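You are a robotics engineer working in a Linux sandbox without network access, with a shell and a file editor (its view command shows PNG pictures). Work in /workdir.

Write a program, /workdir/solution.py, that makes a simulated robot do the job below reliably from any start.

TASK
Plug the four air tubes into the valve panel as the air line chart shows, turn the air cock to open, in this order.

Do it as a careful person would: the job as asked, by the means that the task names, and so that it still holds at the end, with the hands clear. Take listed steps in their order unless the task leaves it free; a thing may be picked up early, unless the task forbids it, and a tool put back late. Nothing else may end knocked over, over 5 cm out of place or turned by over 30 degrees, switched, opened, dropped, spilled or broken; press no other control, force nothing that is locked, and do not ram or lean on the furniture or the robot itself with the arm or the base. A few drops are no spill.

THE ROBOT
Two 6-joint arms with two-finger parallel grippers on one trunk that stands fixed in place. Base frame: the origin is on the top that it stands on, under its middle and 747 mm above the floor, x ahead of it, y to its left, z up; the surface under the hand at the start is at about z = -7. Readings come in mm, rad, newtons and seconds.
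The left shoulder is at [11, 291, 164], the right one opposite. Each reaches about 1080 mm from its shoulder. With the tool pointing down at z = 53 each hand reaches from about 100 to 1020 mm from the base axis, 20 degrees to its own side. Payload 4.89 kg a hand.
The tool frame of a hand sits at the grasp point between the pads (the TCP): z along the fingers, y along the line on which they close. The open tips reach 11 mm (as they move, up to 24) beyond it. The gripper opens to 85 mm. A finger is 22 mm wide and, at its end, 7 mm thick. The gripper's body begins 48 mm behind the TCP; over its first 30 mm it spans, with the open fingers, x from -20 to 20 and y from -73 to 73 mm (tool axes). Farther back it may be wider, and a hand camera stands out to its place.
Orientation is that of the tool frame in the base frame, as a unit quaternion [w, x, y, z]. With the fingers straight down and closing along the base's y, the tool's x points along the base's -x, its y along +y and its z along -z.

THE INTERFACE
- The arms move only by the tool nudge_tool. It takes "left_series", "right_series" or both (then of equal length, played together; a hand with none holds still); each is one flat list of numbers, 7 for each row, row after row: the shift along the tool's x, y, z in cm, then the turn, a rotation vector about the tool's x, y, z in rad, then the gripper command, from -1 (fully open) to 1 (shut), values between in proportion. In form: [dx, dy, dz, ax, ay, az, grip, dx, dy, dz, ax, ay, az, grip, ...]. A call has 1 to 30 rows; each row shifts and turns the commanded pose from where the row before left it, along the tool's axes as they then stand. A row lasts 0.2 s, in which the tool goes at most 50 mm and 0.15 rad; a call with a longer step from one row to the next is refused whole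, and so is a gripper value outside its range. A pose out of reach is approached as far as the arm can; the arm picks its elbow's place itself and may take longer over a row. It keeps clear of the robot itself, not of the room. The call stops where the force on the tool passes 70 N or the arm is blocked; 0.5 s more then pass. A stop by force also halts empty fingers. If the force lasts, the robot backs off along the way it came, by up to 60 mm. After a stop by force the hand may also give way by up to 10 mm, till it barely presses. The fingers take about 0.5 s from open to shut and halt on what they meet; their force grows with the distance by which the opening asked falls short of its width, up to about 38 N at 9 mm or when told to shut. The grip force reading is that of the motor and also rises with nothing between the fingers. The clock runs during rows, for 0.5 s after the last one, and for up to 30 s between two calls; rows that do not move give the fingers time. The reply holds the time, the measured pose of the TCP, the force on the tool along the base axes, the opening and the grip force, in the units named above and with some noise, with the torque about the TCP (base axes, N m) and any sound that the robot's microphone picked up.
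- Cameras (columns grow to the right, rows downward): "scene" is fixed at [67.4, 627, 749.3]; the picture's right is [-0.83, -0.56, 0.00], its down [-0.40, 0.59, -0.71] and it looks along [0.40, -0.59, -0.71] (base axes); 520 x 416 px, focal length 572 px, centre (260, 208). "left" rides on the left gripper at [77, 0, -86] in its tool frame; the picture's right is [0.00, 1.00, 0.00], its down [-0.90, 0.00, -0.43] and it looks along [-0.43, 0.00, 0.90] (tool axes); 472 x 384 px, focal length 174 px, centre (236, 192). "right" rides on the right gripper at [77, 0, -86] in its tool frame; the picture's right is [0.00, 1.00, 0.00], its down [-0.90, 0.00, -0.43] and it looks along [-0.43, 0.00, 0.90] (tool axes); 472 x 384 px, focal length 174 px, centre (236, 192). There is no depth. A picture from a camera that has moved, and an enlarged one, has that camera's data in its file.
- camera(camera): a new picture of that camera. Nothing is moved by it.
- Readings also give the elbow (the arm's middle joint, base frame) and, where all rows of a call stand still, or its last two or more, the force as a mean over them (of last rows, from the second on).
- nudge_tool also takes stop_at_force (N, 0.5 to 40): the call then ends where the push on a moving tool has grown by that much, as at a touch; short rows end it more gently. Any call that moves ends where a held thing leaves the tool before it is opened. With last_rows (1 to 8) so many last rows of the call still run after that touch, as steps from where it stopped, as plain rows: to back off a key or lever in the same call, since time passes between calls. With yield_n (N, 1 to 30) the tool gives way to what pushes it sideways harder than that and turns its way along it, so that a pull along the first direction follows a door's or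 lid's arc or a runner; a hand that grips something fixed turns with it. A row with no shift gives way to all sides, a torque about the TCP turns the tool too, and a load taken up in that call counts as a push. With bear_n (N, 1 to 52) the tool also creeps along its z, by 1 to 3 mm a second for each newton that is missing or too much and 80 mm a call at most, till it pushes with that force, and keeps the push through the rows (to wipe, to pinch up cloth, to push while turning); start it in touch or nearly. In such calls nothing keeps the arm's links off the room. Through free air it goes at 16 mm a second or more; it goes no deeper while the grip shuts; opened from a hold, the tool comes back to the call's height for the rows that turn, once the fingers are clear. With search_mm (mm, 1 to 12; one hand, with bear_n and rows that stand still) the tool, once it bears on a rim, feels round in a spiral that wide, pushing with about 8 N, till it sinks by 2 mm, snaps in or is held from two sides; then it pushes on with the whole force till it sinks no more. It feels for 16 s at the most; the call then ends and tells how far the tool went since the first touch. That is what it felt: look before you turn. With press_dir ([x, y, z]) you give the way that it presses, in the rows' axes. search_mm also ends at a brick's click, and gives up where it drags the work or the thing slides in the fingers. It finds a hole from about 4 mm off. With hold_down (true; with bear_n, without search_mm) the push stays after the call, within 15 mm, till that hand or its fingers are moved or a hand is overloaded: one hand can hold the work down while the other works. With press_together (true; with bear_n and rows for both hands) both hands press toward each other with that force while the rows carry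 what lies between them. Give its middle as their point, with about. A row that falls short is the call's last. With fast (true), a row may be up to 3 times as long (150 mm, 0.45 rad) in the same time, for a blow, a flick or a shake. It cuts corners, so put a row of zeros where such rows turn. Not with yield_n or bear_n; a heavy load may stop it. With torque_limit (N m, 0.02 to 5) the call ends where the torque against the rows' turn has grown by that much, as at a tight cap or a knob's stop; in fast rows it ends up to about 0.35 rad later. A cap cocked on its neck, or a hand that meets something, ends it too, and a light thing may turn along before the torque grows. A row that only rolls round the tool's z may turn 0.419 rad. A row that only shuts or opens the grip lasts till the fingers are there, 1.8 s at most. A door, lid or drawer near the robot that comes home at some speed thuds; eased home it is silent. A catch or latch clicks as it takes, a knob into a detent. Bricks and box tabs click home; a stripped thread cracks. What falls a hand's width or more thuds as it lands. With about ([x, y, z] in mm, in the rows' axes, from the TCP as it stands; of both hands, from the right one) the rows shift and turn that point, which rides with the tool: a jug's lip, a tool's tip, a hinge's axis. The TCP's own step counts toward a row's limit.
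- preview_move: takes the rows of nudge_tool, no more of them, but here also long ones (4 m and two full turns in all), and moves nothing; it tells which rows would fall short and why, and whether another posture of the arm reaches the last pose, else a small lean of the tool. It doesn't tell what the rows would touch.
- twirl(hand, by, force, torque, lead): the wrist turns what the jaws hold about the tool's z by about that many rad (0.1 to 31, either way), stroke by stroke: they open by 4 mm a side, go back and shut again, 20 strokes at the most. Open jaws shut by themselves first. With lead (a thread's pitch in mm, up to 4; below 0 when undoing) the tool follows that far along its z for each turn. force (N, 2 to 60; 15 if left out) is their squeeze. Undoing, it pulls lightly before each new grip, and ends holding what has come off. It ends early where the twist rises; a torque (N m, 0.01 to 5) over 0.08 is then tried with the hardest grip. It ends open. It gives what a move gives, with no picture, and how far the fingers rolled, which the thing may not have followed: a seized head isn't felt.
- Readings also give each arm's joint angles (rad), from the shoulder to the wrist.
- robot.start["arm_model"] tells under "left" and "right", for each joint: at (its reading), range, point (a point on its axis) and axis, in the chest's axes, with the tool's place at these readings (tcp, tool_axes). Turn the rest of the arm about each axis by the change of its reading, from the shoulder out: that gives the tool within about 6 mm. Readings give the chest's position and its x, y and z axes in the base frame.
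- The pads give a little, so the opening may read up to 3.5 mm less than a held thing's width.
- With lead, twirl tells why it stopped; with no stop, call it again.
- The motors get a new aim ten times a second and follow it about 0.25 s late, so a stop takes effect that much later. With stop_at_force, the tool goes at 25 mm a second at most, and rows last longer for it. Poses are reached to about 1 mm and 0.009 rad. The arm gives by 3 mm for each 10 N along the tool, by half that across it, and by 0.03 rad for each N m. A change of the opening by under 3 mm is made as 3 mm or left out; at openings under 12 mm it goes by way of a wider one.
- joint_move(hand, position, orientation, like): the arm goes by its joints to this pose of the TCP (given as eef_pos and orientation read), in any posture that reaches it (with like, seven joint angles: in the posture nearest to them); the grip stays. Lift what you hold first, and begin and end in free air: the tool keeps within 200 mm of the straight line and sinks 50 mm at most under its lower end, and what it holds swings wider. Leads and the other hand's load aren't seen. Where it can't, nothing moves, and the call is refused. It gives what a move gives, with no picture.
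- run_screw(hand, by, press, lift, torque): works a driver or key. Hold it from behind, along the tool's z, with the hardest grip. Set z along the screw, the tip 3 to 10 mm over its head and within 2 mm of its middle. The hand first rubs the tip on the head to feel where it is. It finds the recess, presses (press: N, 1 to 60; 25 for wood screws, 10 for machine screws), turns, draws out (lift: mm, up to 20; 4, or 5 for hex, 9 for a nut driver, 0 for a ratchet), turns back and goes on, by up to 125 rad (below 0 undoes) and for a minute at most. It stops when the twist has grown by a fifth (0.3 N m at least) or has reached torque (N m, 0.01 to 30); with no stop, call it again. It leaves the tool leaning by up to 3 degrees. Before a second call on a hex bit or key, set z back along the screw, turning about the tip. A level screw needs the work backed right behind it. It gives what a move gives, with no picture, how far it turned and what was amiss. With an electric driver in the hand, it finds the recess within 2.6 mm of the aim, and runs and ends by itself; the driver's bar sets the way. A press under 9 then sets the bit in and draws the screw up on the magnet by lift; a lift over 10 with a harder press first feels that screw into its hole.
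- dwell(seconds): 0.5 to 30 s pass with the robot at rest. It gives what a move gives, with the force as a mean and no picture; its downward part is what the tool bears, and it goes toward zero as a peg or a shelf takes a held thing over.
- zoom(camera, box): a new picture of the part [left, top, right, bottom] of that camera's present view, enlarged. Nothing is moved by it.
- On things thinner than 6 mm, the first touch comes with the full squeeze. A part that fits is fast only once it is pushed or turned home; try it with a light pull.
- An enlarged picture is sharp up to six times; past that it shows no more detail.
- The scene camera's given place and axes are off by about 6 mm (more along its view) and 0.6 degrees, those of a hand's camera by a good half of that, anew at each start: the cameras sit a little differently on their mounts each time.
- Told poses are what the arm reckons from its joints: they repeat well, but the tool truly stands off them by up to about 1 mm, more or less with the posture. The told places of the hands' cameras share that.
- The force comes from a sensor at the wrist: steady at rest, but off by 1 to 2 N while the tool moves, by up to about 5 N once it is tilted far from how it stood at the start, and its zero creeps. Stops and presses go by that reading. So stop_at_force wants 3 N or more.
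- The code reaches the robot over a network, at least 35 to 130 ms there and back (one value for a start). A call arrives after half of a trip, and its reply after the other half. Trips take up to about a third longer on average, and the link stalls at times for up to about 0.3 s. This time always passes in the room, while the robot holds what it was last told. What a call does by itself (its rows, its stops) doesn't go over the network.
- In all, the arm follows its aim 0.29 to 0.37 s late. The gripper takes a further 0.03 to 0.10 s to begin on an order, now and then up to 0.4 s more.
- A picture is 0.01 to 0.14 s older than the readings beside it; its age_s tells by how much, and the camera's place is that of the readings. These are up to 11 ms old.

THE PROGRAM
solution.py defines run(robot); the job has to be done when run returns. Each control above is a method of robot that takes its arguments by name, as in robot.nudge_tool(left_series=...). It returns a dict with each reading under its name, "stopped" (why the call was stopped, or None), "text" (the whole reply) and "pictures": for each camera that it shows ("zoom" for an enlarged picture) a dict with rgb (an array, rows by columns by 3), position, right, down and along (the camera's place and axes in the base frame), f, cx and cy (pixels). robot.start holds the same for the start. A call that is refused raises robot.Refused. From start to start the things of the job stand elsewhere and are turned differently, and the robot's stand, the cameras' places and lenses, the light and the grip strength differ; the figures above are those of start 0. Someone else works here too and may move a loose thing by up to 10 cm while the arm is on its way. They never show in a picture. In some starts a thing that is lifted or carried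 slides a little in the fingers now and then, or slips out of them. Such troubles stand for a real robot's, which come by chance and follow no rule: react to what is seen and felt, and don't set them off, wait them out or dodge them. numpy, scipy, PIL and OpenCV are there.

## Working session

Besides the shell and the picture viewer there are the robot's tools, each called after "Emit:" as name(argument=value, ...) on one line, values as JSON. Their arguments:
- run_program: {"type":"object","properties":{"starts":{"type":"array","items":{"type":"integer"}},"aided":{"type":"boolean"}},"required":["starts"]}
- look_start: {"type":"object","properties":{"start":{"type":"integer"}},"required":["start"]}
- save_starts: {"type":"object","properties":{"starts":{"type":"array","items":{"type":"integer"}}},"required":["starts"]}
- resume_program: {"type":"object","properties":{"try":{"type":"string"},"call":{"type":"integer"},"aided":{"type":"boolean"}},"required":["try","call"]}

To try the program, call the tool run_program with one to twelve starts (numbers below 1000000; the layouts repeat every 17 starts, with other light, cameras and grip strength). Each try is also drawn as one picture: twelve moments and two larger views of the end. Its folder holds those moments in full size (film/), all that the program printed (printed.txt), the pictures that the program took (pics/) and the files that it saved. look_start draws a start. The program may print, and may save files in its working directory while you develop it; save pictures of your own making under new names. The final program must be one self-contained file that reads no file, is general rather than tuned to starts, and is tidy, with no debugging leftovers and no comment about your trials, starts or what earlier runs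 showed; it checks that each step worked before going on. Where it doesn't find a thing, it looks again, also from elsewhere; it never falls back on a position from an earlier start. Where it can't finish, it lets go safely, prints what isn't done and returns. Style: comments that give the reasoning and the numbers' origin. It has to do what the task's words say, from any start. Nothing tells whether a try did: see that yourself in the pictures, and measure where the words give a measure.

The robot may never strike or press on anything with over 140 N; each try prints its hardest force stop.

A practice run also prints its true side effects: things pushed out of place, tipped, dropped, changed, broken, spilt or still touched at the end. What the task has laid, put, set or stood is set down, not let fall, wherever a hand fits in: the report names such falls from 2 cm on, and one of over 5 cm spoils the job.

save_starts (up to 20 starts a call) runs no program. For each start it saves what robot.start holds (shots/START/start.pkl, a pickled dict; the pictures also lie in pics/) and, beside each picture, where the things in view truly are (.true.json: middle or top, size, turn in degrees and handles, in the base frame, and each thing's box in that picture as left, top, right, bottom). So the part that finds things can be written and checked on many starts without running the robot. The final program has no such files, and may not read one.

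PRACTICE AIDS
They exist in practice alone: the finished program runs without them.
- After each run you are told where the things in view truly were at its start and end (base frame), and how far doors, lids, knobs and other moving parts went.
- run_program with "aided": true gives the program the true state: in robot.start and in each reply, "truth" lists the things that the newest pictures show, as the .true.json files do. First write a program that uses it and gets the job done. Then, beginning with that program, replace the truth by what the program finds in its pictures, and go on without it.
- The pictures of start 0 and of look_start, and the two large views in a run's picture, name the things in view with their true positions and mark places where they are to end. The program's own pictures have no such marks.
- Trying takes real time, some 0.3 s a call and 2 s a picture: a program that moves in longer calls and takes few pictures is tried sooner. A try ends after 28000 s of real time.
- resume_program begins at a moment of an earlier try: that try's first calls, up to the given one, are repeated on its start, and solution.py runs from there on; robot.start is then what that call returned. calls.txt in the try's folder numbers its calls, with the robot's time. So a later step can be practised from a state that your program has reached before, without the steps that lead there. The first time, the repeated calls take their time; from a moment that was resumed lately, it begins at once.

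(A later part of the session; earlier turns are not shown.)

Emit:
run_program(starts=[3,20,37,12,29,46], aided=true)

```text
start 3: the program ran to its end; ended at 148 s after 112 calls; force stops 0; side effects: none; picture: runs/029_start3/film.png
truly, at the start (base frame, mm): blue air tube middle [286.0, 105.0, 0.0]; blue air plug middle [234.0, 298.0, 3.0], turned 4.0 degrees; blue air plug middle [359.0, -83.0, 3.0], turned -157.0 degrees; yellow air tube middle [442.0, 30.0, 0.0]; yellow air plug middle [362.0, 215.0, 3.0], turned -156.0 degrees; yellow air plug middle [516.0, -158.0, 3.0], turned 28.0 degrees; red air tube middle [342.0, 69.0, 0.0]; red air plug middle [294.0, 266.0, 3.0], turned -167.0 degrees; red air plug middle [391.0, -126.0, 3.0], turned 14.0 degrees; green air tube middle [539.0, -1.0, 4.0]; green air plug middle [435.0, 151.0, 3.0], turned -130.0 degrees; green air plug middle [696.0, -99.0, 4.0], turned 23.0 degrees; air cock middle [279.0, -207.0, 42.0], turned to 0.0 degrees (shut 0.0, open 90.0); air line chart middle [599.0, 180.0, 140.0], turned -77.0 degrees
truly, at the end (base frame, mm): blue air tube middle [286.0, 105.0, 0.0]; blue air plug middle [234.0, 298.0, 3.0], turned 4.0 degrees; blue air plug middle [359.0, -83.0, 3.0], turned -157.0 degrees; yellow air tube middle [440.0, 29.0, 0.0]; yellow air plug middle [362.0, 214.0, 3.0], turned 79.0 degrees; yellow air plug middle [515.0, -158.0, 3.0], turned 169.0 degrees; red air tube middle [342.0, 69.0, 0.0]; red air plug middle [294.0, 266.0, 3.0], turned -167.0 degrees; red air plug middle [391.0, -126.0, 3.0], turned 14.0 degrees; green air tube middle [413.0, 16.0, 2.0]; green air plug middle [426.0, 195.0, 4.0], turned -76.0 degrees; green air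 plug middle [449.0, -164.0, 5.0], turned -86.0 degrees; air cock middle [279.0, -207.0, 42.0], turned to 0.0 degrees (shut 0.0, open 90.0); air line chart middle [596.0, 180.0, 139.0], turned -75.0 degrees
truly, parts that move: air cock turns from 0 (shut) to 90 (open) degrees: 0 at the start, 0 to 0 on the way, 0 at the end
{'blue': 0, 'yellow': 0, 'red': 0, 'green': -1}
{'blue': 0, 'yellow': 0, 'red': 0, 'green': 0}
real time 205 cpu 9

start 20: the program ran to its end; ended at 142 s after 113 calls; force stops 0; side effects: none; picture: runs/029_start20/film.png
truly, at the start (base frame, mm): blue air tube middle [286.0, 105.0, 0.0]; blue air plug middle [234.0, 298.0, 3.0], turned 4.0 degrees; blue air plug middle [359.0, -83.0, 3.0], turned -157.0 degrees; yellow air tube middle [442.0, 30.0, 0.0]; yellow air plug middle [362.0, 215.0, 3.0], turned -156.0 degrees; yellow air plug middle [515.0, -158.0, 3.0], turned 28.0 degrees; red air tube middle [342.0, 69.0, 0.0]; red air plug middle [294.0, 266.0, 3.0], turned -167.0 degrees; red air plug middle [391.0, -126.0, 3.0], turned 14.0 degrees; green air tube middle [539.0, -1.0, 4.0]; green air plug middle [435.0, 151.0, 3.0], turned -130.0 degrees; green air plug middle [696.0, -100.0, 4.0], turned 23.0 degrees; air cock middle [279.0, -207.0, 42.0], turned to 0.0 degrees (shut 0.0, open 90.0); air line chart middle [599.0, 180.0, 140.0], turned -77.0 degrees
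truly, at the end (base frame, mm): blue air tube middle [286.0, 105.0, 0.0]; blue air plug middle [234.0, 298.0, 3.0], turned 4.0 degrees; blue air plug middle [359.0, -83.0, 3.0], turned -157.0 degrees; yellow air tube middle [442.0, 29.0, 0.0]; yellow air plug middle [362.0, 214.0, 3.0], turned -164.0 degrees; yellow air plug middle [515.0, -159.0, 3.0], turned 168.0 degrees; red air tube middle [342.0, 69.0, 0.0]; red air plug middle [294.0, 266.0, 3.0], turned -167.0 degrees; red air plug middle [391.0, -126.0, 3.0], turned 14.0 degrees; green air tube middle [422.0, 16.0, 2.0]; green air plug middle [428.0, 199.0, 5.0], turned -127.0 degrees; green air plug middle [449.0, -169.0, 5.0], turned -37.0 degrees; air cock middle [279.0, -207.0, 42.0], turned to 0.0 degrees (shut 0.0, open 90.0); air line chart middle [602.0, 183.0, 139.0], turned -75.0 degrees
truly, parts that move: air cock turns from 0 (shut) to 90 (open) degrees: 0 at the start, 0 to 0 on the way, 0 at the end
{'blue': 0, 'yellow': 0, 'red': 0, 'green': -1}
{'blue': 0, 'yellow': 0, 'red': 0, 'green': 0}
real time 201 cpu 10

start 37: the program ran to its end; ended at 142 s after 114 calls; force stops 0; side effects: none; picture: runs/029_start37/film.png
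truly, at the start (base frame, mm): blue air tube middle [286.0, 105.0, 0.0]; blue air plug middle [234.0, 298.0, 3.0], turned 4.0 degrees; blue air plug middle [359.0, -83.0, 3.0], turned -157.0 degrees; yellow air tube middle [442.0, 30.0, 0.0]; yellow air plug middle [362.0, 215.0, 3.0], turned -156.0 degrees; yellow air plug middle [516.0, -158.0, 3.0], turned 28.0 degrees; red air tube middle [342.0, 69.0, 0.0]; red air plug middle [294.0, 266.0, 3.0], turned -167.0 degrees; red air plug middle [391.0, -126.0, 3.0], turned 14.0 degrees; green air tube middle [539.0, -1.0, 4.0]; green air plug middle [435.0, 151.0, 3.0], turned -130.0 degrees; green air plug middle [696.0, -99.0, 4.0], turned 23.0 degrees; air cock middle [279.0, -207.0, 42.0], turned to 0.0 degrees (shut 0.0, open 90.0); air line chart middle [599.0, 180.0, 140.0], turned -77.0 degrees
truly, at the end (base frame, mm): blue air tube middle [286.0, 105.0, 0.0]; blue air plug middle [234.0, 298.0, 3.0], turned 4.0 degrees; blue air plug middle [359.0, -83.0, 3.0], turned -157.0 degrees; yellow air tube middle [447.0, 32.0, 0.0]; yellow air plug middle [361.0, 214.0, 3.0], turned 27.0 degrees; yellow air plug middle [514.0, -157.0, 3.0], turned -167.0 degrees; red air tube middle [342.0, 69.0, 0.0]; red air plug middle [294.0, 266.0, 3.0], turned -167.0 degrees; red air plug middle [391.0, -126.0, 3.0], turned 14.0 degrees; green air tube middle [428.0, 16.0, 2.0]; green air plug middle [384.0, 194.0, 4.0], turned -39.0 degrees; green air plug middle [461.0, -167.0, 3.0], turned -142.0 degrees; air cock middle [279.0, -207.0, 42.0], turned to 0.0 degrees (shut 0.0, open 90.0); air line chart middle [596.0, 182.0, 139.0], turned -75.0 degrees
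truly, parts that move: air cock turns from 0 (shut) to 90 (open) degrees: 0 at the start, 0 to 0 on the way, 0 at the end
{'blue': 0, 'yellow': 0, 'red': 0, 'green': -1}
{'blue': 0, 'yellow': 0, 'red': 0, 'green': 0}
real time 203 cpu 9

start 12: the program ran to its end; ended at 139 s after 112 calls; force stops 0; side effects: none; picture: runs/029_start12/film.png
truly, at the start (base frame, mm): blue air tube middle [272.0, 190.0, -4.0]; blue air plug middle [256.0, 389.0, -1.0], turned -5.0 degrees; blue air plug middle [332.0, 1.0, -1.0], turned -146.0 degrees; yellow air tube middle [456.0, 67.0, -4.0]; yellow air plug middle [338.0, 227.0, -1.0], turned -122.0 degrees; yellow air plug middle [562.0, -102.0, -1.0], turned 25.0 degrees; red air tube middle [385.0, 172.0, -1.0]; red air plug middle [367.0, 372.0, -1.0], turned 7.0 degrees; red air plug middle [392.0, -29.0, -1.0], turned 179.0 degrees; green air tube middle [497.0, 64.0, -1.0]; green air plug middle [402.0, 236.0, -1.0], turned -161.0 degrees; green air plug middle [618.0, -89.0, 0.0], turned -70.0 degrees; air cock middle [276.0, -156.0, 36.0], turned to 0.0 degrees (shut 0.0, open 90.0); air line chart middle [583.0, 226.0, 127.0], turned -81.0 degrees
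truly, at the end (base frame, mm): blue air tube middle [272.0, 190.0, -4.0]; blue air plug middle [256.0, 389.0, -1.0], turned -5.0 degrees; blue air plug middle [332.0, 1.0, -1.0], turned -146.0 degrees; yellow air tube middle [455.0, 67.0, -4.0]; yellow air plug middle [338.0, 227.0, -1.0], turned -122.0 degrees; yellow air plug middle [563.0, -102.0, -1.0], turned 26.0 degrees; red air tube middle [385.0, 172.0, -1.0]; red air plug middle [367.0, 372.0, -1.0], turned 7.0 degrees; red air plug middle [392.0, -29.0, -1.0], turned 179.0 degrees; green air tube middle [444.0, 73.0, 1.0]; green air plug middle [391.0, 263.0, -1.0], turned 13.0 degrees; green air plug middle [446.0, -116.0, 0.0], turned 177.0 degrees; air cock middle [276.0, -156.0, 36.0], turned to 0.0 degrees (shut 0.0, open 90.0); air line chart middle [587.0, 229.0, 126.0], turned -78.0 degrees
truly, parts that move: air cock turns from 0 (shut) to 90 (open) degrees: 0 at the start, 0 to 0 on the way, 0 at the end
{'blue': 0, 'yellow': 0, 'red': 0, 'green': -1}
{'blue': 0, 'yellow': 0, 'red': 0, 'green': 0}
real time 205 cpu 9

start 29: the program ran to its end; ended at 138 s after 112 calls; force stops 0; side effects: none; picture: runs/029_start29/film.png
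truly, at the start (base frame, mm): blue air tube middle [272.0, 190.0, -4.0]; blue air plug middle [256.0, 389.0, -1.0], turned -5.0 degrees; blue air plug middle [332.0, 1.0, -1.0], turned -146.0 degrees; yellow air tube middle [456.0, 67.0, -4.0]; yellow air plug middle [338.0, 227.0, -1.0], turned -122.0 degrees; yellow air plug middle [562.0, -102.0, -1.0], turned 25.0 degrees; red air tube middle [385.0, 172.0, -1.0]; red air plug middle [367.0, 372.0, -1.0], turned 7.0 degrees; red air plug middle [392.0, -29.0, -1.0], turned 179.0 degrees; green air tube middle [497.0, 64.0, -1.0]; green air plug middle [402.0, 236.0, -1.0], turned -161.0 degrees; green air plug middle [618.0, -89.0, 0.0], turned -70.0 degrees; air cock middle [276.0, -156.0, 36.0], turned to 0.0 degrees (shut 0.0, open 90.0); air line chart middle [583.0, 226.0, 127.0], turned -81.0 degrees
truly, at the end (base frame, mm): blue air tube middle [272.0, 190.0, -4.0]; blue air plug middle [256.0, 389.0, -1.0], turned -5.0 degrees; blue air plug middle [332.0, 1.0, -1.0], turned -146.0 degrees; yellow air tube middle [455.0, 67.0, -4.0]; yellow air plug middle [338.0, 227.0, -1.0], turned -122.0 degrees; yellow air plug middle [562.0, -103.0, -1.0], turned 28.0 degrees; red air tube middle [384.0, 172.0, -1.0]; red air plug middle [365.0, 372.0, -1.0], turned 6.0 degrees; red air plug middle [390.0, -29.0, -1.0], turned 180.0 degrees; green air tube middle [438.0, 72.0, 4.0]; green air plug middle [391.0, 265.0, -1.0], turned 13.0 degrees; green air plug middle [449.0, -120.0, 0.0], turned -177.0 degrees; air cock middle [276.0, -156.0, 36.0], turned to 0.0 degrees (shut 0.0, open 90.0); air line chart middle [588.0, 229.0, 126.0], turned -78.0 degrees
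truly, parts that move: air cock turns from 0 (shut) to 90 (open) degrees: 0 at the start, 0 to 0 on the way, 0 at the end
{'blue': 0, 'yellow': 0, 'red': 0, 'green': -1}
{'blue': 0, 'yellow': 0, 'red': 0, 'green': 0}
real time 207 cpu 9

start 46: the program ran to its end; ended at 134 s after 111 calls; force stops 0; side effects: none; picture: runs/029_start46/film.png
truly, at the start (base frame, mm): blue air tube middle [272.0, 190.0, -4.0]; blue air plug middle [256.0, 389.0, -1.0], turned -5.0 degrees; blue air plug middle [332.0, 1.0, -1.0], turned -146.0 degrees; yellow air tube middle [456.0, 67.0, -4.0]; yellow air plug middle [338.0, 227.0, -1.0], turned -122.0 degrees; yellow air plug middle [562.0, -102.0, -1.0], turned 25.0 degrees; red air tube middle [385.0, 172.0, -1.0]; red air plug middle [367.0, 373.0, -1.0], turned 7.0 degrees; red air plug middle [392.0, -28.0, -1.0], turned 179.0 degrees; green air tube middle [497.0, 64.0, -1.0]; green air plug middle [402.0, 236.0, -1.0], turned -161.0 degrees; green air plug middle [618.0, -89.0, 0.0], turned -70.0 degrees; air cock middle [276.0, -156.0, 36.0], turned to 0.0 degrees (shut 0.0, open 90.0); air line chart middle [583.0, 226.0, 127.0], turned -81.0 degrees
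truly, at the end (base frame, mm): blue air tube middle [272.0, 190.0, -4.0]; blue air plug middle [256.0, 389.0, -1.0], turned -5.0 degrees; blue air plug middle [332.0, 1.0, -1.0], turned -146.0 degrees; yellow air tube middle [452.0, 65.0, -4.0]; yellow air plug middle [338.0, 227.0, -1.0], turned -122.0 degrees; yellow air plug middle [560.0, -104.0, -1.0], turned 30.0 degrees; red air tube middle [383.0, 172.0, -1.0]; red air plug middle [364.0, 372.0, -1.0], turned 7.0 degrees; red air plug middle [389.0, -29.0, -1.0], turned 180.0 degrees; green air tube middle [437.0, 76.0, 4.0]; green air plug middle [390.0, 269.0, -1.0], turned 13.0 degrees; green air plug middle [453.0, -117.0, 0.0], turned -174.0 degrees; air cock middle [276.0, -156.0, 36.0], turned to 0.0 degrees (shut 0.0, open 90.0); air line chart middle [586.0, 231.0, 126.0], turned -78.0 degrees
truly, parts that move: air cock turns from 0 (shut) to 90 (open) degrees: 0 at the start, 0 to 0 on the way, 0 at the end
{'blue': 0, 'yellow': 0, 'red': 0, 'green': -1}
{'blue': 0, 'yellow': 0, 'red': 0, 'green': 0}
real time 196 cpu 9
```

```bash
cd /workdir && cat > pulls.sh <<'EOF'
for d in runs/$1*; do grep -q " pull " $d/notes.txt || continue; echo $d; grep -E "NOTE (free|chart)" $d/notes.txt; grep " pull " $d/notes.txt | awk '{printf "%d:%d ", $3, $4}'; echo; grep " pull " $d/notes.txt | sed -n '1p;$p' | sed 's/.*\[(\[/[/' | tr '\n' ' '; echo; done
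EOF
sh pulls.sh 029
```

```text
runs/029_start12
66 NOTE freeing [44, 56, 76, 80, 86] 2 24.0
0:4 3:8 8:12 12:18 18:19 23:21 28:24 32:24 38:25 43:23 50:18 62:1 68:0 73:0 80:1 86:1 92:1 98:0 102:0 
[585.0, 227.0, 126.0], -81.0, 0)] [587.0, 229.0, 126.0], -78.0, 0)] 
runs/029_start20
66 NOTE freeing [4, 8, 14, 16, 18] 2 1.0
0:7 4:12 9:16 13:20 18:24 22:25 27:27 32:28 36:28 40:27 45:28 49:27 55:27 63:15 74:1 80:1 86:1 92:1 98:1 101:1 
[600.0, 180.0, 139.0], -77.0, 0)] [602.0, 183.0, 139.0], -75.0, 0)] 
runs/029_start29
66 NOTE freeing [44, 56, 68, 76, 80] 2 26.0
0:4 4:9 9:12 13:16 19:22 23:24 27:24 32:25 38:23 44:19 50:18 62:1 68:1 74:1 80:0 87:1 93:1 98:1 102:1 
[584.0, 227.0, 126.0], -81.0, 0)] [588.0, 229.0, 126.0], -78.0, 0)] 
runs/029_start3
66 NOTE freeing [4, 8, 14, 16, 18] 2 0.0
0:5 2:11 8:16 16:11 19:15 24:20 32:15 36:19 41:22 46:24 50:25 55:25 60:26 65:27 70:24 84:0 89:0 95:0 101:1 
[599.0, 177.0, 139.0], -77.0, 0)] [596.0, 180.0, 139.0], -75.0, 0)] 
runs/029_start37
66 NOTE freeing [4, 8, 14, 16, 18] 2 1.0
0:4 3:12 7:17 15:11 19:18 23:22 28:25 33:27 37:26 41:26 46:28 50:28 55:28 60:25 66:23 79:0 85:1 91:1 97:1 101:1 
[599.0, 180.0, 139.0], -77.0, 0)] [596.0, 182.0, 139.0], -75.0, 0)] 
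runs/029_start46
66 NOTE freeing [44, 56, 76, 80, 86] 2 25.0
0:3 4:7 9:11 13:15 20:14 25:16 30:19 36:21 48:0 55:0 60:0 66:0 72:1 78:0 84:0 90:0 96:0 101:0 
[586.0, 229.0, 126.0], -81.0, 0)] [586.0, 231.0, 126.0], -78.0, 0)] 
```

```bash
cd /workdir && cat build.sh && wc -l src/*.py | grep -v dev_room && cat src/p9_job.py
```

```text
#!/bin/sh
cat src/p[0-9]_*.py "$@" > solution.py && python -m py_compile solution.py
     6 src/dev_aid.py
    24 src/dev_log.py
    40 src/dev_note.py
    11 src/dev_resume.py
   182 src/p1_body.py
   398 src/p2_room.py
   119 src/p3_panel.py
    64 src/p4_chart.py
    72 src/p5_plug.py
   208 src/p6_sight.py
    34 src/p7_cock.py
   209 src/p8_plan.py
   600 src/p9_job.py
    11 src/x_free.py
     5 src/x_go.py
    53 src/x_lay.py
    24 src/x_prev.py
    14 src/x_pull.py
    25 src/x_push.py
     8 src/x_unplug.py
  2116 total


# --------------------------------------------------------------------------- the job

STILL = [[0] * 6] * 3
LEVER_HALF = 4.5    # half the thickness of the lever's sleeve
TUBE_GAP = 30.0     # room for a tube that runs aslant between the fingers
PULL_LENGTH = 100.0     # a caught tube's slack, the arms' give, and the way from under the chart's corner
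PULL_FORCE = 58.0       # safely short of the 70 at which the robot stops
OPEN_ENOUGH = 86.0  # its angle is read to about a degree


class Job:
    def __init__(self, robot):
        self.robot, self.room, self.readings = robot, Room(), dict(robot.start)
        self.hands = [Hand(name, robot, self.readings, self.room) for name in ("left", "right")]
        self.hands[0].other, self.hands[1].other = self.hands[::-1]
        self.hand = self.hands[0]   # whose turn it is
        self.wiring = self.planner = None
        self.failures = 0           # of the step at hand, in a row
        self.trail = []             # the poses by which a held plug has left the table
        self.cock_open = False

    def persist(self, step, tries):
        """Do a step; after a setback let go and begin it anew."""
        for self.failures in range(tries):
            try:
                return step()
            except (Setback, self.robot.Refused) as setback:
                note("SETBACK", setback)
                self.let_go()
                if self.failures == tries - 1:
                    raise Setback(setback) from None

    def take_turn(self, hand):
        """Make way for this hand."""
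        hand.other.park()
        self.hand = hand
        return hand

    # ---- getting to know the place

    def rise(self):
        """Straight up from wherever the hands start, over all that stands on the table, then out to
        rest, as far as the walls allow.  The right hand looks for them before and after it rises."""
        room = self.room
        room.walls = find_walls(self.hands[1].snap(), room.table)
        for hand in self.hands:
            hand.reach(Pose(np.array([*hand.pose.p[:2], hand.rest.p[2]]), hand.pose.R), within=10)
        room.walls = room.walls or find_walls(self.hands[1].snap(), room.table)
        self.settle()

    def settle(self):
        for hand in (self.hand, self.hand.other):
            hand.choose_rest()
            hand.park()

    def find_panel(self):
        for hand, eye in ((self.hands[0], (260, 30, 470)), (self.hands[1], (260, -60, 520)),
                          (self.hands[0], (330, 200, 560))):
            self.take_turn(hand)
            eye = np.array(eye, float)
            if hand.go_to_first(hand.eye_pose(eye, eye * [1, 1, 0], yaw, 0) for yaw in (0, 20, -20)):
                self.room.panel = find_plate(hand.snap(), self.room.table)
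                if self.room.panel:
                    return
        raise Setback("the valve panel was not found")

    def sight_chart(self, hand):
        """Read the chart and note where it stands: beyond the tubes, facing the panel.  Tells whether it was found."""
        panel = self.room.panel
        target = panel.place((330, 0, 40))
        for aside in (0, 110, -110):
            eye = panel.place((60, aside, 400))
            if hand.go_to_first(hand.eye_pose(eye, target, panel.yaw + yaw, 5) for yaw in (0, 20, -20)):
                found = read_chart(hand.snap(target, 300), self.room)
                if found:
                    self.room.chart, self.wiring = found
                    return True
        return False

    def find_chart(self):
        if not any(self.sight_chart(self.take_turn(hand)) for hand in (self.hand, self.hand.other)):
            raise Setback("the air line chart was not found")

    def sight_ports(self, hand, names, yaw, lean, reach):
        """Look at these ports between the open fingers, the sight leaning toward the camera's
        side.  Gives (picture, port name, pixel) for each bore that shows within `reach` of its place."""
        panel = self.room.panel
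        target = np.mean([panel.ports[name] for name in names], 0)
        poses = []
        for distance, swing, part in itertools.product((190, 220, 300), (0, 20, -20, 40, -40), (1, 0.5)):
            way = panel.yaw + yaw + swing
            sight = np.cos(np.radians(part * lean)) * UP - np.sin(np.radians(part * lean)) * level(way)
            poses.append(hand.eye_pose(target + distance * sight, target, way, 22))
        if not hand.go_to_first(poses):
            return []
        picture = hand.snap(target, 80)
        rings = [(picture, name, find_ring(picture, panel.ports[name], reach, panel.scale)) for name in names]
        return [ring for ring in rings if ring[2] is not None]

    def measure_ports(self):
        """Place the ports to a fraction of a mm.  A camera sits some mm off its told place, so
        each hand looks from several sides, which tells its mount apart from the ports' places."""
        sightings, good = [], []

        def look(names, yaw, lean):
            sightings.extend(self.sight_ports(self.hand, names, self.hand.side * yaw, lean, 13))
            if sightings:
                self.room.panel, misses = fit_panel(self.room.panel, sightings, self.hands)
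                good[:] = [(picture.hand, name) for (picture, name, _), miss in zip(sightings, misses) if miss < 1]
                note("ports", len(sightings), len(good), misses.max().round(2), misses.mean().round(2), self.room.panel.scale.round(3))

        for hand, cylinder in zip(self.hands, ("AB", "CD")):
            self.take_turn(hand)
            for view in (("1234", 50, 0), ("1234", -20, -18), ("1234", -95, 15), (cylinder, -130, 10), ("1234", -170, 35)):
                look(*view)
            for yaw, names in itertools.product((-60, 10, 80), ("1234", cylinder)):
                if any((hand, name) not in good for name in names):
                    look(names, yaw, 0)
        if len({name for _, name in good}) < len(Panel.PORTS):
            raise Setback("not all ports were seen")
        self.room.table = self.room.panel.origin[2] - Panel.MOUTH_HEIGHT * self.room.panel.scale
        self.settle()

    # ---- finding plugs

    def survey(self):
        """Sights of the table between the panel and the chart from two places; after a setback, from others."""
        hand, panel = self.hand, self.room.panel
        hand.gap = FULL_GAP
        ahead, eyes = [(170, ((110, 110, 400), (220, -110, 380))), (130, ((230, 200, 380), (100, -200, 400))),
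                       (60, ((30, 40, 400), (280, -40, 380)))][self.failures % 3]
        # A tube that is plugged into a cylinder has its free end farther to that side.
        off = sum(0.7 * Panel.PORTS[self.planner.anchor(colour)][1] for colour in self.planner.begun()[:1])
        pictures = []
        for eye in sorted(panel.place(np.add(eyes, (0, off, 0))), key=lambda e: np.linalg.norm(e - hand.pose.p)):
            target = panel.place((170, panel.local(eye)[1], -50))
            if hand.go_to_first(hand.eye_pose(eye + rise * UP, target, panel.yaw + yaw, 4)
                                for rise in (0, 60) for yaw in (0, 20, -20)):
                pictures += [hand.snap(panel.place((ahead, off + aside, -50)), 400 - ahead) for aside in (210, -210)]
        if not pictures:
            self.take_turn(hand.other)
            raise Setback("no hand can get over the tubes")
        if not chart_in_place(self.room.chart, pictures):
            note("NOTE chart not in place")
            self.find_chart()
        return [Sight(picture, self.room) for picture in pictures]

    def look_closely(self, move, first=True):
        """Measure the plug from the side and from between the fingers, ending just over it.
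        Gives the move fitted to that, and the plug's crowding."""
        hand, plug, grip = move.hand, move.plug, move.grip
        yaw, panel, out = hand.angles(grip)[0], self.room.panel, plug.way_out(grip.R)
        views = [np.cos(lean) * UP + side * np.sin(lean) * level(yaw + 90)
                 for lean in np.radians([30, 18]) for side in (1, -1)]
        # The panel should be neither in front of the plug nor behind it.
        views.sort(key=lambda v: -min(9, panel.distance(plug.centre + np.outer(np.arange(-20, 70, 5), v)).min()))
        hand.gap = FULL_GAP
        sights = []
        if hand.go_to_first(hand.eye_pose(plug.centre + distance * view, plug.centre, yaw + swing, 15)
                            for view in views for distance in (260, 320) for swing in (0, 30, -30)):
            sights.append(Sight(hand.snap(plug.centre, 50), self.room))
        hand.gap = PICK_GAP
        hand.travel(shifted(grip, 60 * out), shifted(grip, 25 * out))
        sights.append(Sight(hand.snap(plug.centre, 42), self.room))
        found, fit = fit_plug(plug, sights, any_way=False)
        if fit < 0.9:
            found, fit = max([(found, fit)] + find_plugs(sights, plug.colour), key=lambda f: f[1])
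        note("close", round(fit, 2), (found.centre - plug.centre).round(1), crowding(found, sights).round(2), TRUTH(found))
        if fit < 0.78 or sights[-1].filled(found) < (0.3 if first else 0.7):
            raise Setback(f"the {plug.colour} plug is not where it was seen")
        move = self.planner.again(move, found)
        if move.merit == -np.inf:
            raise Setback(f"no room for the {hand.name} hand at the {plug.colour} plug")
        if first and (found.nose @ plug.nose < np.cos(np.radians(20)) or sights[-1].filled(found) < 0.7):
            return self.look_closely(move, first=False)     # these views did not suit the way it lies
        return move, crowding(found, sights)

    # ---- plugging in

    def pick(self, move, crowded):
        """Shut the fingers on the plug; gives it in the tool's frame."""
        hand, plug, grip = move.hand, move.plug, move.grip
        out = plug.way_out(grip.R)
        over = shifted(grip, 16 * out)
        if hand.off_by(over) > 20:
            hand.reach(shifted(hand.pose, 25 * UP), shifted(grip, 50 * out), step=20)
        hand.reach(over, step=10, twist=4, within=0.8)
        # A plug that lies flat is taken as low as can be: down to the table, then just off it.
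        flat = lowest_fingertip(grip) < self.room.floor(plug.centre) + 2
        aside = 11 * level(bearing(plug.nose) + (90 if crowded[0] > crowded[1] else -90))
        for attempt in range(4):
            touch = hand.move(shifted(grip, -5 * flat * out), step=2, stop_at_force=5)["stopped"]
            note("descent", bool(touch), flat, round((hand.pose.p - grip.p) @ out, 1))
            # To drag a plug aside, its upper half is enough.
            short = (hand.pose.p - grip.p) @ out
            if not touch or short < (7.0 if move.place else 2.2):
                break
            if attempt % 2 == 0 and short < 9 and np.ptp(crowded) > 0.1:
                # A finger stands on a tube beside the plug.  From just over that, it nudges the plug away.
                hand.move(*(shifted(grip, max(short + 1, 5.5) * out + part * aside) for part in (0, 1.25, 1)), step=4)
                grip, plug = shifted(grip, aside), plug._replace(centre=plug.centre + aside)
            else:
                # It stands on something thicker, which opening sweeps aside.
                hand.set_gap(PICK_GAP + 22)
                hand.reach(shifted(grip, 16 * out), step=10)
                hand.set_gap(PICK_GAP)
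        else:
            raise Setback(f"the fingers find no room beside the {plug.colour} plug")
        if touch or flat:
            hand.move(shifted(hand.pose, 1.2 * out) if touch else grip)
        self.trail = [hand.pose]
        held = plug.in_tool(hand.pose)
        hand.set_gap(0)
        return Plug(held.colour, held.centre * [1, 0, 1], unit(held.nose * [1, 0, 1]))    # the jaws centre it

    def check_hold(self):
        if not 11.5 < self.hand.opening < 15.5:
            raise Setback(f"the {self.hand.name} hand holds no plug (opening {self.hand.opening} mm)")

    def lift(self):
        """Raise the held plug.  Arches may lean out over a hand near the panel, so it draws away as it rises."""
        hand, panel = self.hand, self.room.panel
        self.check_hold()
        above = shifted(hand.pose, 50 * UP)
        away = shifted(above, np.clip(170 - panel.local(above.p)[0], 0, 60) * panel.axes[:, 0])
        if self.room.arch_distance(above.p) < 150 and hand.clearance(away, working=True) > 0:
            hand.reach(shifted(hand.pose, 15 * UP), away, step=15)
        else:
            hand.reach(above, step=15)
        self.check_hold()
        self.trail.append(above)

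    def hoist(self, held):
        """Raise a loose tube by the held end till it hangs free, moving over it so as not to drag it."""
        hand = self.hand
        tip, yaw = held.in_room(self.trail[0]).tip * [1, 1, 0], hand.angles(self.trail[0])[0]
        if hand.go_to_first(held.carried(tip + back * level(yaw) + (self.room.table + z) * UP, yaw, 45)
                            for z in (350, 290) for back in (170, 90, 240, 0)):
            self.trail.append(hand.pose)

    def set_down(self, goal):
        """Lower what the hand holds, let go and rise."""
        hand = self.hand
        hand.move(goal, step=5, stop_at_force=5)
        hand.leash, self.trail = None, []
        hand.set_gap(PICK_GAP + 4)
        hand.move(shifted(hand.pose, 60 * UP), step=20)

    def shift(self, move):
        """Move the held plug to its better place: just over the table if that way is free."""
        hand = self.hand
        goal = move.plug.moved(hand.pose, move.place)
        low = hand.between(hand.pose, shifted(goal, 20 * UP), 10)
        if hand.clearance(low, working=True).min() > 0 and self.room.panel.distance(low.p).min() > 10:
            hand.move(shifted(goal, 20 * UP), step=15)
        else:
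            self.lift()
            hand.travel(shifted(goal, 50 * UP), step=25)
        self.set_down(goal)

    def push_home(self, held, seat):
        """Feel for the bore and push; tells whether the plug clicked in.  The hand gives
        way about the plug's tip, for about its own TCP the push would cock the plug."""
        hand = self.hand
        # Push fits take up to 45 N, but much less keeps the plug from sliding in the fingers.
        for attempt, push in enumerate((dict(bear_n=32, search_mm=6), dict(bear_n=50), dict(bear_n=52))):
            if attempt == 2 or seat.p[2] - hand.pose.p[2] > Plug.NIPPLE:
                # It has slid or turned in the fingers.  The bore holds it while they grip anew.
< truncated lines 295-368 >
...e, -z * UP) for z in np.arange(0, hand.pose.p[2] - self.room.table, 5)])
                free = np.cumprod(hand.clearance(drop, working=True) > 0).sum()
                self.set_down(shifted(hand.pose, -5 * max(free - 1, 0) * UP))
        elif hand.gap < FULL_GAP:
            hand.leash, self.trail = None, []
            hand.set_gap(FREE_GAP + 5)
            if hand.pose.p[2] < 150:
                hand.move(shifted(hand.pose, 20 * UP - 40 * hand.pose.R[:, 2]), step=20)

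    def connect_end(self):
        """Look the table over and plug in one end of a tube, moving it to a better place first if need be."""
        if self.planner.begun() and self.failures in (3, 6):
            self.unplug(self.planner.anchor(self.planner.begun()[0]))
        for _ in range(3):
            sights = self.survey()
            # A tube is finished before the next is laid over it, and one that is caught comes last.
            colours = [colour for colour in self.planner.begun() or COLOURS if self.planner.free_ports(colour)]
            corners = {colour: not self.planner.begun() and caught_at(colour, sights) for colour in colours}
            if all(corners.values()):
                self.free_tube(*corners.popitem())
                continue
            plugs = [plug for colour in colours if not corners[colour]
                     for plug, _ in find_plugs(sights, colour)[:len(self.planner.free_ports(colour))]]
            note("seen", [(p.colour[0], *self.room.panel.local(p.centre)[:2].round().astype(int).tolist(), round(p.tilt)) for p in plugs])
            move = self.planner.next_move(plugs, sights)
            if not move:
                raise Setback("no loose plug was found where a hand can take it")
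            NEXT(self, move)
            hand = self.take_turn(move.hand)
            self.planner.misses.append(move)    # until it has worked
            move, crowded = self.look_closely(move)
            held = self.pick(move, crowded)
            hand.leash = self.room.panel.ports.get(self.planner.anchor(held.colour))
            if move.port:
                self.plug_in(move, held)
                self.planner.misses.pop()
                return
            self.shift(move)
        raise Setback("the plugs stay where no hand can take them to their ports")

    def check_plugs(self):
        """See that each port still has its plug.  From low on the chart's side they show clear of the
        orange plate.  One that doesn't may be behind a tube: then see whether its port's bore is open."""
        hand, panel = self.hand, self.room.panel
        hand.gap, self.room.popped = FULL_GAP, False
        unseen, target = dict(self.room.seated), panel.place((0, 0, 12))
        if hand.go_to_first(hand.eye_pose(panel.place((ahead, aside, 190)), target, panel.yaw + yaw, 0)
                            for ahead in (240, 210, 180) for aside in (0, 50, -50) for yaw in (0, 20, -20)):
            picture = hand.snap(target, 200)
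            maps = colour_maps(picture)
            body = level_grid(12 * UP, 7, 3, 1.0, np.column_stack([UP, panel.axes[:, 1]]))
            note("check", {port: round(float(picture.sample(maps[colour], panel.ports[port] + body).mean()), 2) for port, colour in unseen.items()})
            unseen = [port for port, colour in unseen.items()
                      if picture.sample(maps[colour], panel.ports[port] + body).mean() < 0.5]
        for port in unseen:
            note("NOTE unseen", port)
            if self.sight_ports(hand, port, 0, -30, 1.5):
                del self.room.seated[port]

    def connect_tubes(self):
        self.planner = Planner(self.room, self.hands, self.wiring)
        for _ in range(3 * len(Panel.PORTS)):
            self.persist(self.connect_end, 9)
            if self.room.popped or len(self.room.seated) == len(Panel.PORTS):
                self.persist(self.check_plugs, 4)
            if len(self.room.seated) == len(Panel.PORTS):
                return
        raise Setback("the plugs do not stay in")

    # ---- a tube caught under the chart

    def plug_beside_chart(self, hand, colour):
        """The plug that lies behind the chart's front line, on this hand's side."""
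        chart = self.room.chart
        corner, back, out = chart.on_face(hand.side / 2, 0), chart.axes[:, 0], chart.outward(hand.side)
        target, sights = corner + 80 * out + 60 * back, []
        hand.gap = FULL_GAP
        for eye in (target - 130 * back - 10 * out, target - 30 * back + 120 * out):
            if hand.go_to_first(hand.eye_pose(eye + z * UP, target, chart.yaw + yaw, 0)
                                for z in (280, 340, 400) for yaw in (0, 30, -30)):
                sights.append(Sight(hand.snap(target, 130), self.room))
        for plug, _ in find_plugs(sights, colour) if sights else []:
            if (plug.centre - corner) @ back > 0 and (plug.centre - corner) @ out > 0:
                note("NOTE beside", self.room.panel.local(plug.centre).round(), TRUTH(plug))
                return plug
        raise Setback(f"the far end of the {colour} tube was not found beside the chart")

    def blocking(self, side, R):
        """The pose in which shut fingers with these axes stand against the chart's side edge:
        as low as lets a tube pass beneath them, their tips 22 mm past its face."""
        chart = self.room.chart
        half = np.abs(chart.outward(side) @ R[:, :2]) @ (PAD_HALF_WIDTH, PAD_THICKNESS)
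        return Pose(chart.on_face(side / 2, 0.125) + (half + 1) * chart.outward(side) - (tip_reach(0) - 22) * R[:, 2], R)

    def freeing_poses(self, hand, plug):
        """Where this hand takes the tube behind its plug, where it begins to
        pull, the axes with which the other hand blocks the chart, and the way to pull."""
        chart, other = self.room.chart, hand.other
        corner = chart.on_face(hand.side / 2, 0)
        # Pulled a little backward, the tube lies under the blocking fingers, and so does not turn the chart.
        way = unit(chart.outward(hand.side) + 0.2 * chart.axes[:, 0])
        at = np.array([*(plug.centre - 30 * plug.nose)[:2], self.room.table + 1 + tip_reach(0)])
        # Turned part of the way already, the hand's knuckles pass the chart's edge.
        yaw = bearing(plug.nose) + np.clip(wrap(bearing(way) - bearing(plug.nose)), -30, 30)
        grip, options = Pose(at, attitude(yaw + 180)), []
        for slack, lean, aside, spin in itertools.product((16, 8, 0), (38, 45, 30), (20, 30, 40), (0, 180, 90, -90)):
            # High enough to pass over the air hose.
            pull = Pose(corner + (np.hypot(*(at - corner)[:2]) - slack) * way + (tip_reach(0) + 20) * UP,
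                        attitude(bearing(way) + 180))
            block = self.blocking(hand.side, attitude(chart.yaw + hand.side * aside, -lean) @ turn(UP, spin))
            hand.station, other.station = pull, block
            spare = min(hand.clearance(stacked([pull, shifted(pull, PULL_LENGTH * way)]), 0, True).min(),
                        other.clearance(shifted(block, 15 * way - 40 * block.R[:, 2]), 0, True))
            hand.station, other.station = hand.rest, other.rest
            options.append((min(spare, 2), pull, block.R))
        spare, pull, R = max(options, key=lambda option: option[0])
        note("NOTE freeing", [i for i, o in enumerate(options) if o[0] >= 2][:5], round(spare), hand.clearance(grip, TUBE_GAP, True).round())
        if spare <= 0 or hand.clearance(shifted(grip, 5 * way), TUBE_GAP, True) <= 0:
            raise Setback(f"no room to draw the {plug.colour} tube from under the chart")
        return grip, pull, R, way

    def draw(self, way, unloaded):
        """Pull the held tube this way, with at most PULL_FORCE over the unloaded reading."""
        hand, start = self.hand, self.hand.pose
        for _ in range(50):
            force = (unloaded - hand.read("force")) @ way
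            note("pull", round((hand.pose.p - start.p) @ way, 1), round(force), hand.other.read("force").round(), hand.opening, tchart())
            if (hand.pose.p - start.p) @ way > PULL_LENGTH and force < 8:
                return
            # The two arms give 0.3 mm a newton, so each step halves what is left to that force.
            step = np.clip(0.15 * (PULL_FORCE - force), -1, min(6, PULL_LENGTH + 2 - (hand.pose.p - start.p) @ way))
            hand.send([[*(step * way @ start.R), 0, 0, 0]] + STILL)
        hand.move(start, step=5)
        raise Setback("a tube stays caught under the chart")

    def free_tube(self, colour, side):
        """The light chart would come along with the tube.  So one hand stands against its edge,
        while the other draws the tube out past that corner, and then lays it on the open table."""
        hand = self.take_turn(self.hands[side < 0])
        other = hand.other
        grip, pull, R, way = self.freeing_poses(hand, self.plug_beside_chart(hand, colour))
        hand.gap = TUBE_GAP
        hand.travel(shifted(grip, 60 * UP + 20 * way), shifted(grip, 15 * UP))
        unloaded = hand.read("force")
        hand.move(grip, step=2, stop_at_force=5)
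        hand.set_gap(0)
        self.trail = [hand.pose]
        if not 2 < hand.opening < 8:
            raise Setback(f"the {hand.name} hand did not get hold of the {colour} tube")
        hand.reach(shifted(grip, 20 * UP), pull, step=15)
        hand.station, retreat = pull, []
        try:
            self.sight_chart(other)     # the tube may have moved it
            other.gap, block = 0, self.blocking(side, R)
            beside, above = (shifted(block, 10 * way - back * R[:, 2]) for back in (0, 75))
            other.travel(above)
            retreat = [beside, above]
            other.reach(beside, block, step=6, within=6)
            self.draw(way, unloaded)
        finally:
            for pose in retreat:
                other.move(pose, step=15)
            other.park()
        hand.station = hand.rest
        place = Pose(np.array([*self.room.panel.place((200, 250 * side, 0))[:2], grip.p[2]]), pull.R)
        hand.travel(shifted(place, 60 * UP), step=25)
        self.set_down(place)

    # ---- the air cock

    def see_cock(self, hand):
        """The cock's axis and its lever's angle."""
        panel = self.room.panel
        near = panel.place(Panel.COCK)
        hand.gap = FULL_GAP
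        for height in (240, 300, 360):
            if hand.go_to_first(hand.eye_pose(near + height * UP, near, panel.yaw + yaw, inward)
                                for yaw in (45, 0, 90, 135, -45, 180, -90, -135) for inward in (12, 0)):
                found = find_cock(hand.snap(near, 85), panel)
                if found:
                    return found
        raise Setback("the air cock was not found")

    def lever_push(self, axis, angle, R, apart=0.0):
        """The pose in which shut fingers with these axes stand this far behind the lever's sleeve."""
        way = self.room.panel.yaw + angle
        onward = level(way - 90)
        # The fingers' four edges, where they pass the sleeve's upper and lower side.
        tips = list(itertools.product((-PAD_HALF_WIDTH, PAD_HALF_WIDTH), (-PAD_THICKNESS, PAD_THICKNESS), [tip_reach(0)])) @ R.T
        height = tips[:, 2].max() + LEVER_HALF
        edges = np.concatenate([tips + np.outer((height + dz - tips[:, 2]) / R[2, 2], R[:, 2])
                                for dz in (-LEVER_HALF, LEVER_HALF)])
        middle = edges.mean(0)
        return Pose(axis - 47 * level(way) - (((edges - middle) @ onward).max() + LEVER_HALF + apart) * onward - middle, R)

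    def best_lever_push(self, axis, angle):
        """The hand, and its attitude, with room all the way round; after a setback, another."""
        leans = sorted(itertools.product((0, 15, -15, 30, -30), repeat=2), key=np.linalg.norm)
        ways = [(hand, attitude(self.room.panel.yaw + yaw, *lean)) for hand in self.hands[::-1]
                for lean in leans for yaw in (0, 90, -90, 180, 45, -45, 135, -135)]
        spare = []
        for hand, R in ways:
            poses = [self.lever_push(axis, a, R, apart) for a in np.linspace(angle, 100, 5) for apart in (10, 0)]
            spare.append(hand.clearance(stacked(poses + [shifted(q, 40 * UP) for q in poses]), 0, True).min())
        order = [i for i in np.argsort(-np.minimum(spare, 15), kind="stable") if spare[i] > 0]
        note("cock", len(order), order[:3], np.round(max(spare)))
        if not order:
            raise Setback("neither hand has room to turn the air cock")
        return ways[order[self.failures % len(order)]]

    def open_cock(self):
        """Push the lever round with shut fingers: so near the shoulder, a hand has no room to turn with it."""
        hand, _ = self.best_lever_push(self.room.panel.place(Panel.COCK), 0)
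        axis, angle = self.see_cock(self.take_turn(hand))
        if angle < OPEN_ENOUGH:
            hand, R = self.best_lever_push(axis, angle)
            behind = self.lever_push(axis, angle, R, 8)
            self.take_turn(hand).gap = 0
            hand.travel(shifted(behind, 40 * UP))
            hand.reach(behind, step=5, stop_at_force=8)
            # The arm gives under a stiff lever, so it is led on until the force tells of the stop at 90.
            late = max(angle, 78)
            for low, high, stop in ((angle, late, {}), (late, 105, dict(stop_at_force=12 + 9 * self.failures))):
                r = hand.move(*(self.lever_push(axis, a, R) for a in np.arange(low, high + 1, 1.5 if stop else 4)), **stop)
                note("NOTE turn", hand.read("force"), (r["stopped"] or "")[:40], r.get("heard"), [t["now"] for t in r.get("truth", []) if t["name"] == "air cock"])
            hand.reach(self.lever_push(axis, 90, R, 8), shifted(self.lever_push(axis, 90, R, 8), 40 * UP), step=10)
            angle = self.see_cock(hand)[1]
        note("angle", angle)
        if angle < OPEN_ENOUGH:
            raise Setback(f"the air cock stands at {angle:.0f} of 90 degrees")
        self.cock_open = True

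    # ---- all of it

    def stand_clear(self):
        for hand in (self.hand, self.hand.other):
            hand.gap = FULL_GAP
            hand.park()

    def undone(self):
        empty = [port for port in Panel.PORTS if port not in self.room.seated]
        return [f"no tube is in port {', '.join(empty)}"] * bool(empty) + ["the air cock is not open"] * (not self.cock_open)


def run(robot):
    job = Job(robot)
    try:
        for step in (job.rise, job.find_panel, job.find_chart, job.measure_ports, job.find_chart):
            job.persist(step, 2)
        job.connect_tubes()
        job.persist(job.open_cock, 4)   # only now that no port is open to the air
    except Setback as setback:
        print(f"Stopped: {setback}. Not done: {'; '.join(job.undone())}.")
    try:
        job.persist(job.stand_clear, 3)
    except Setback as setback:
        print(f"The hands have not gone back to rest: {setback}.")
```

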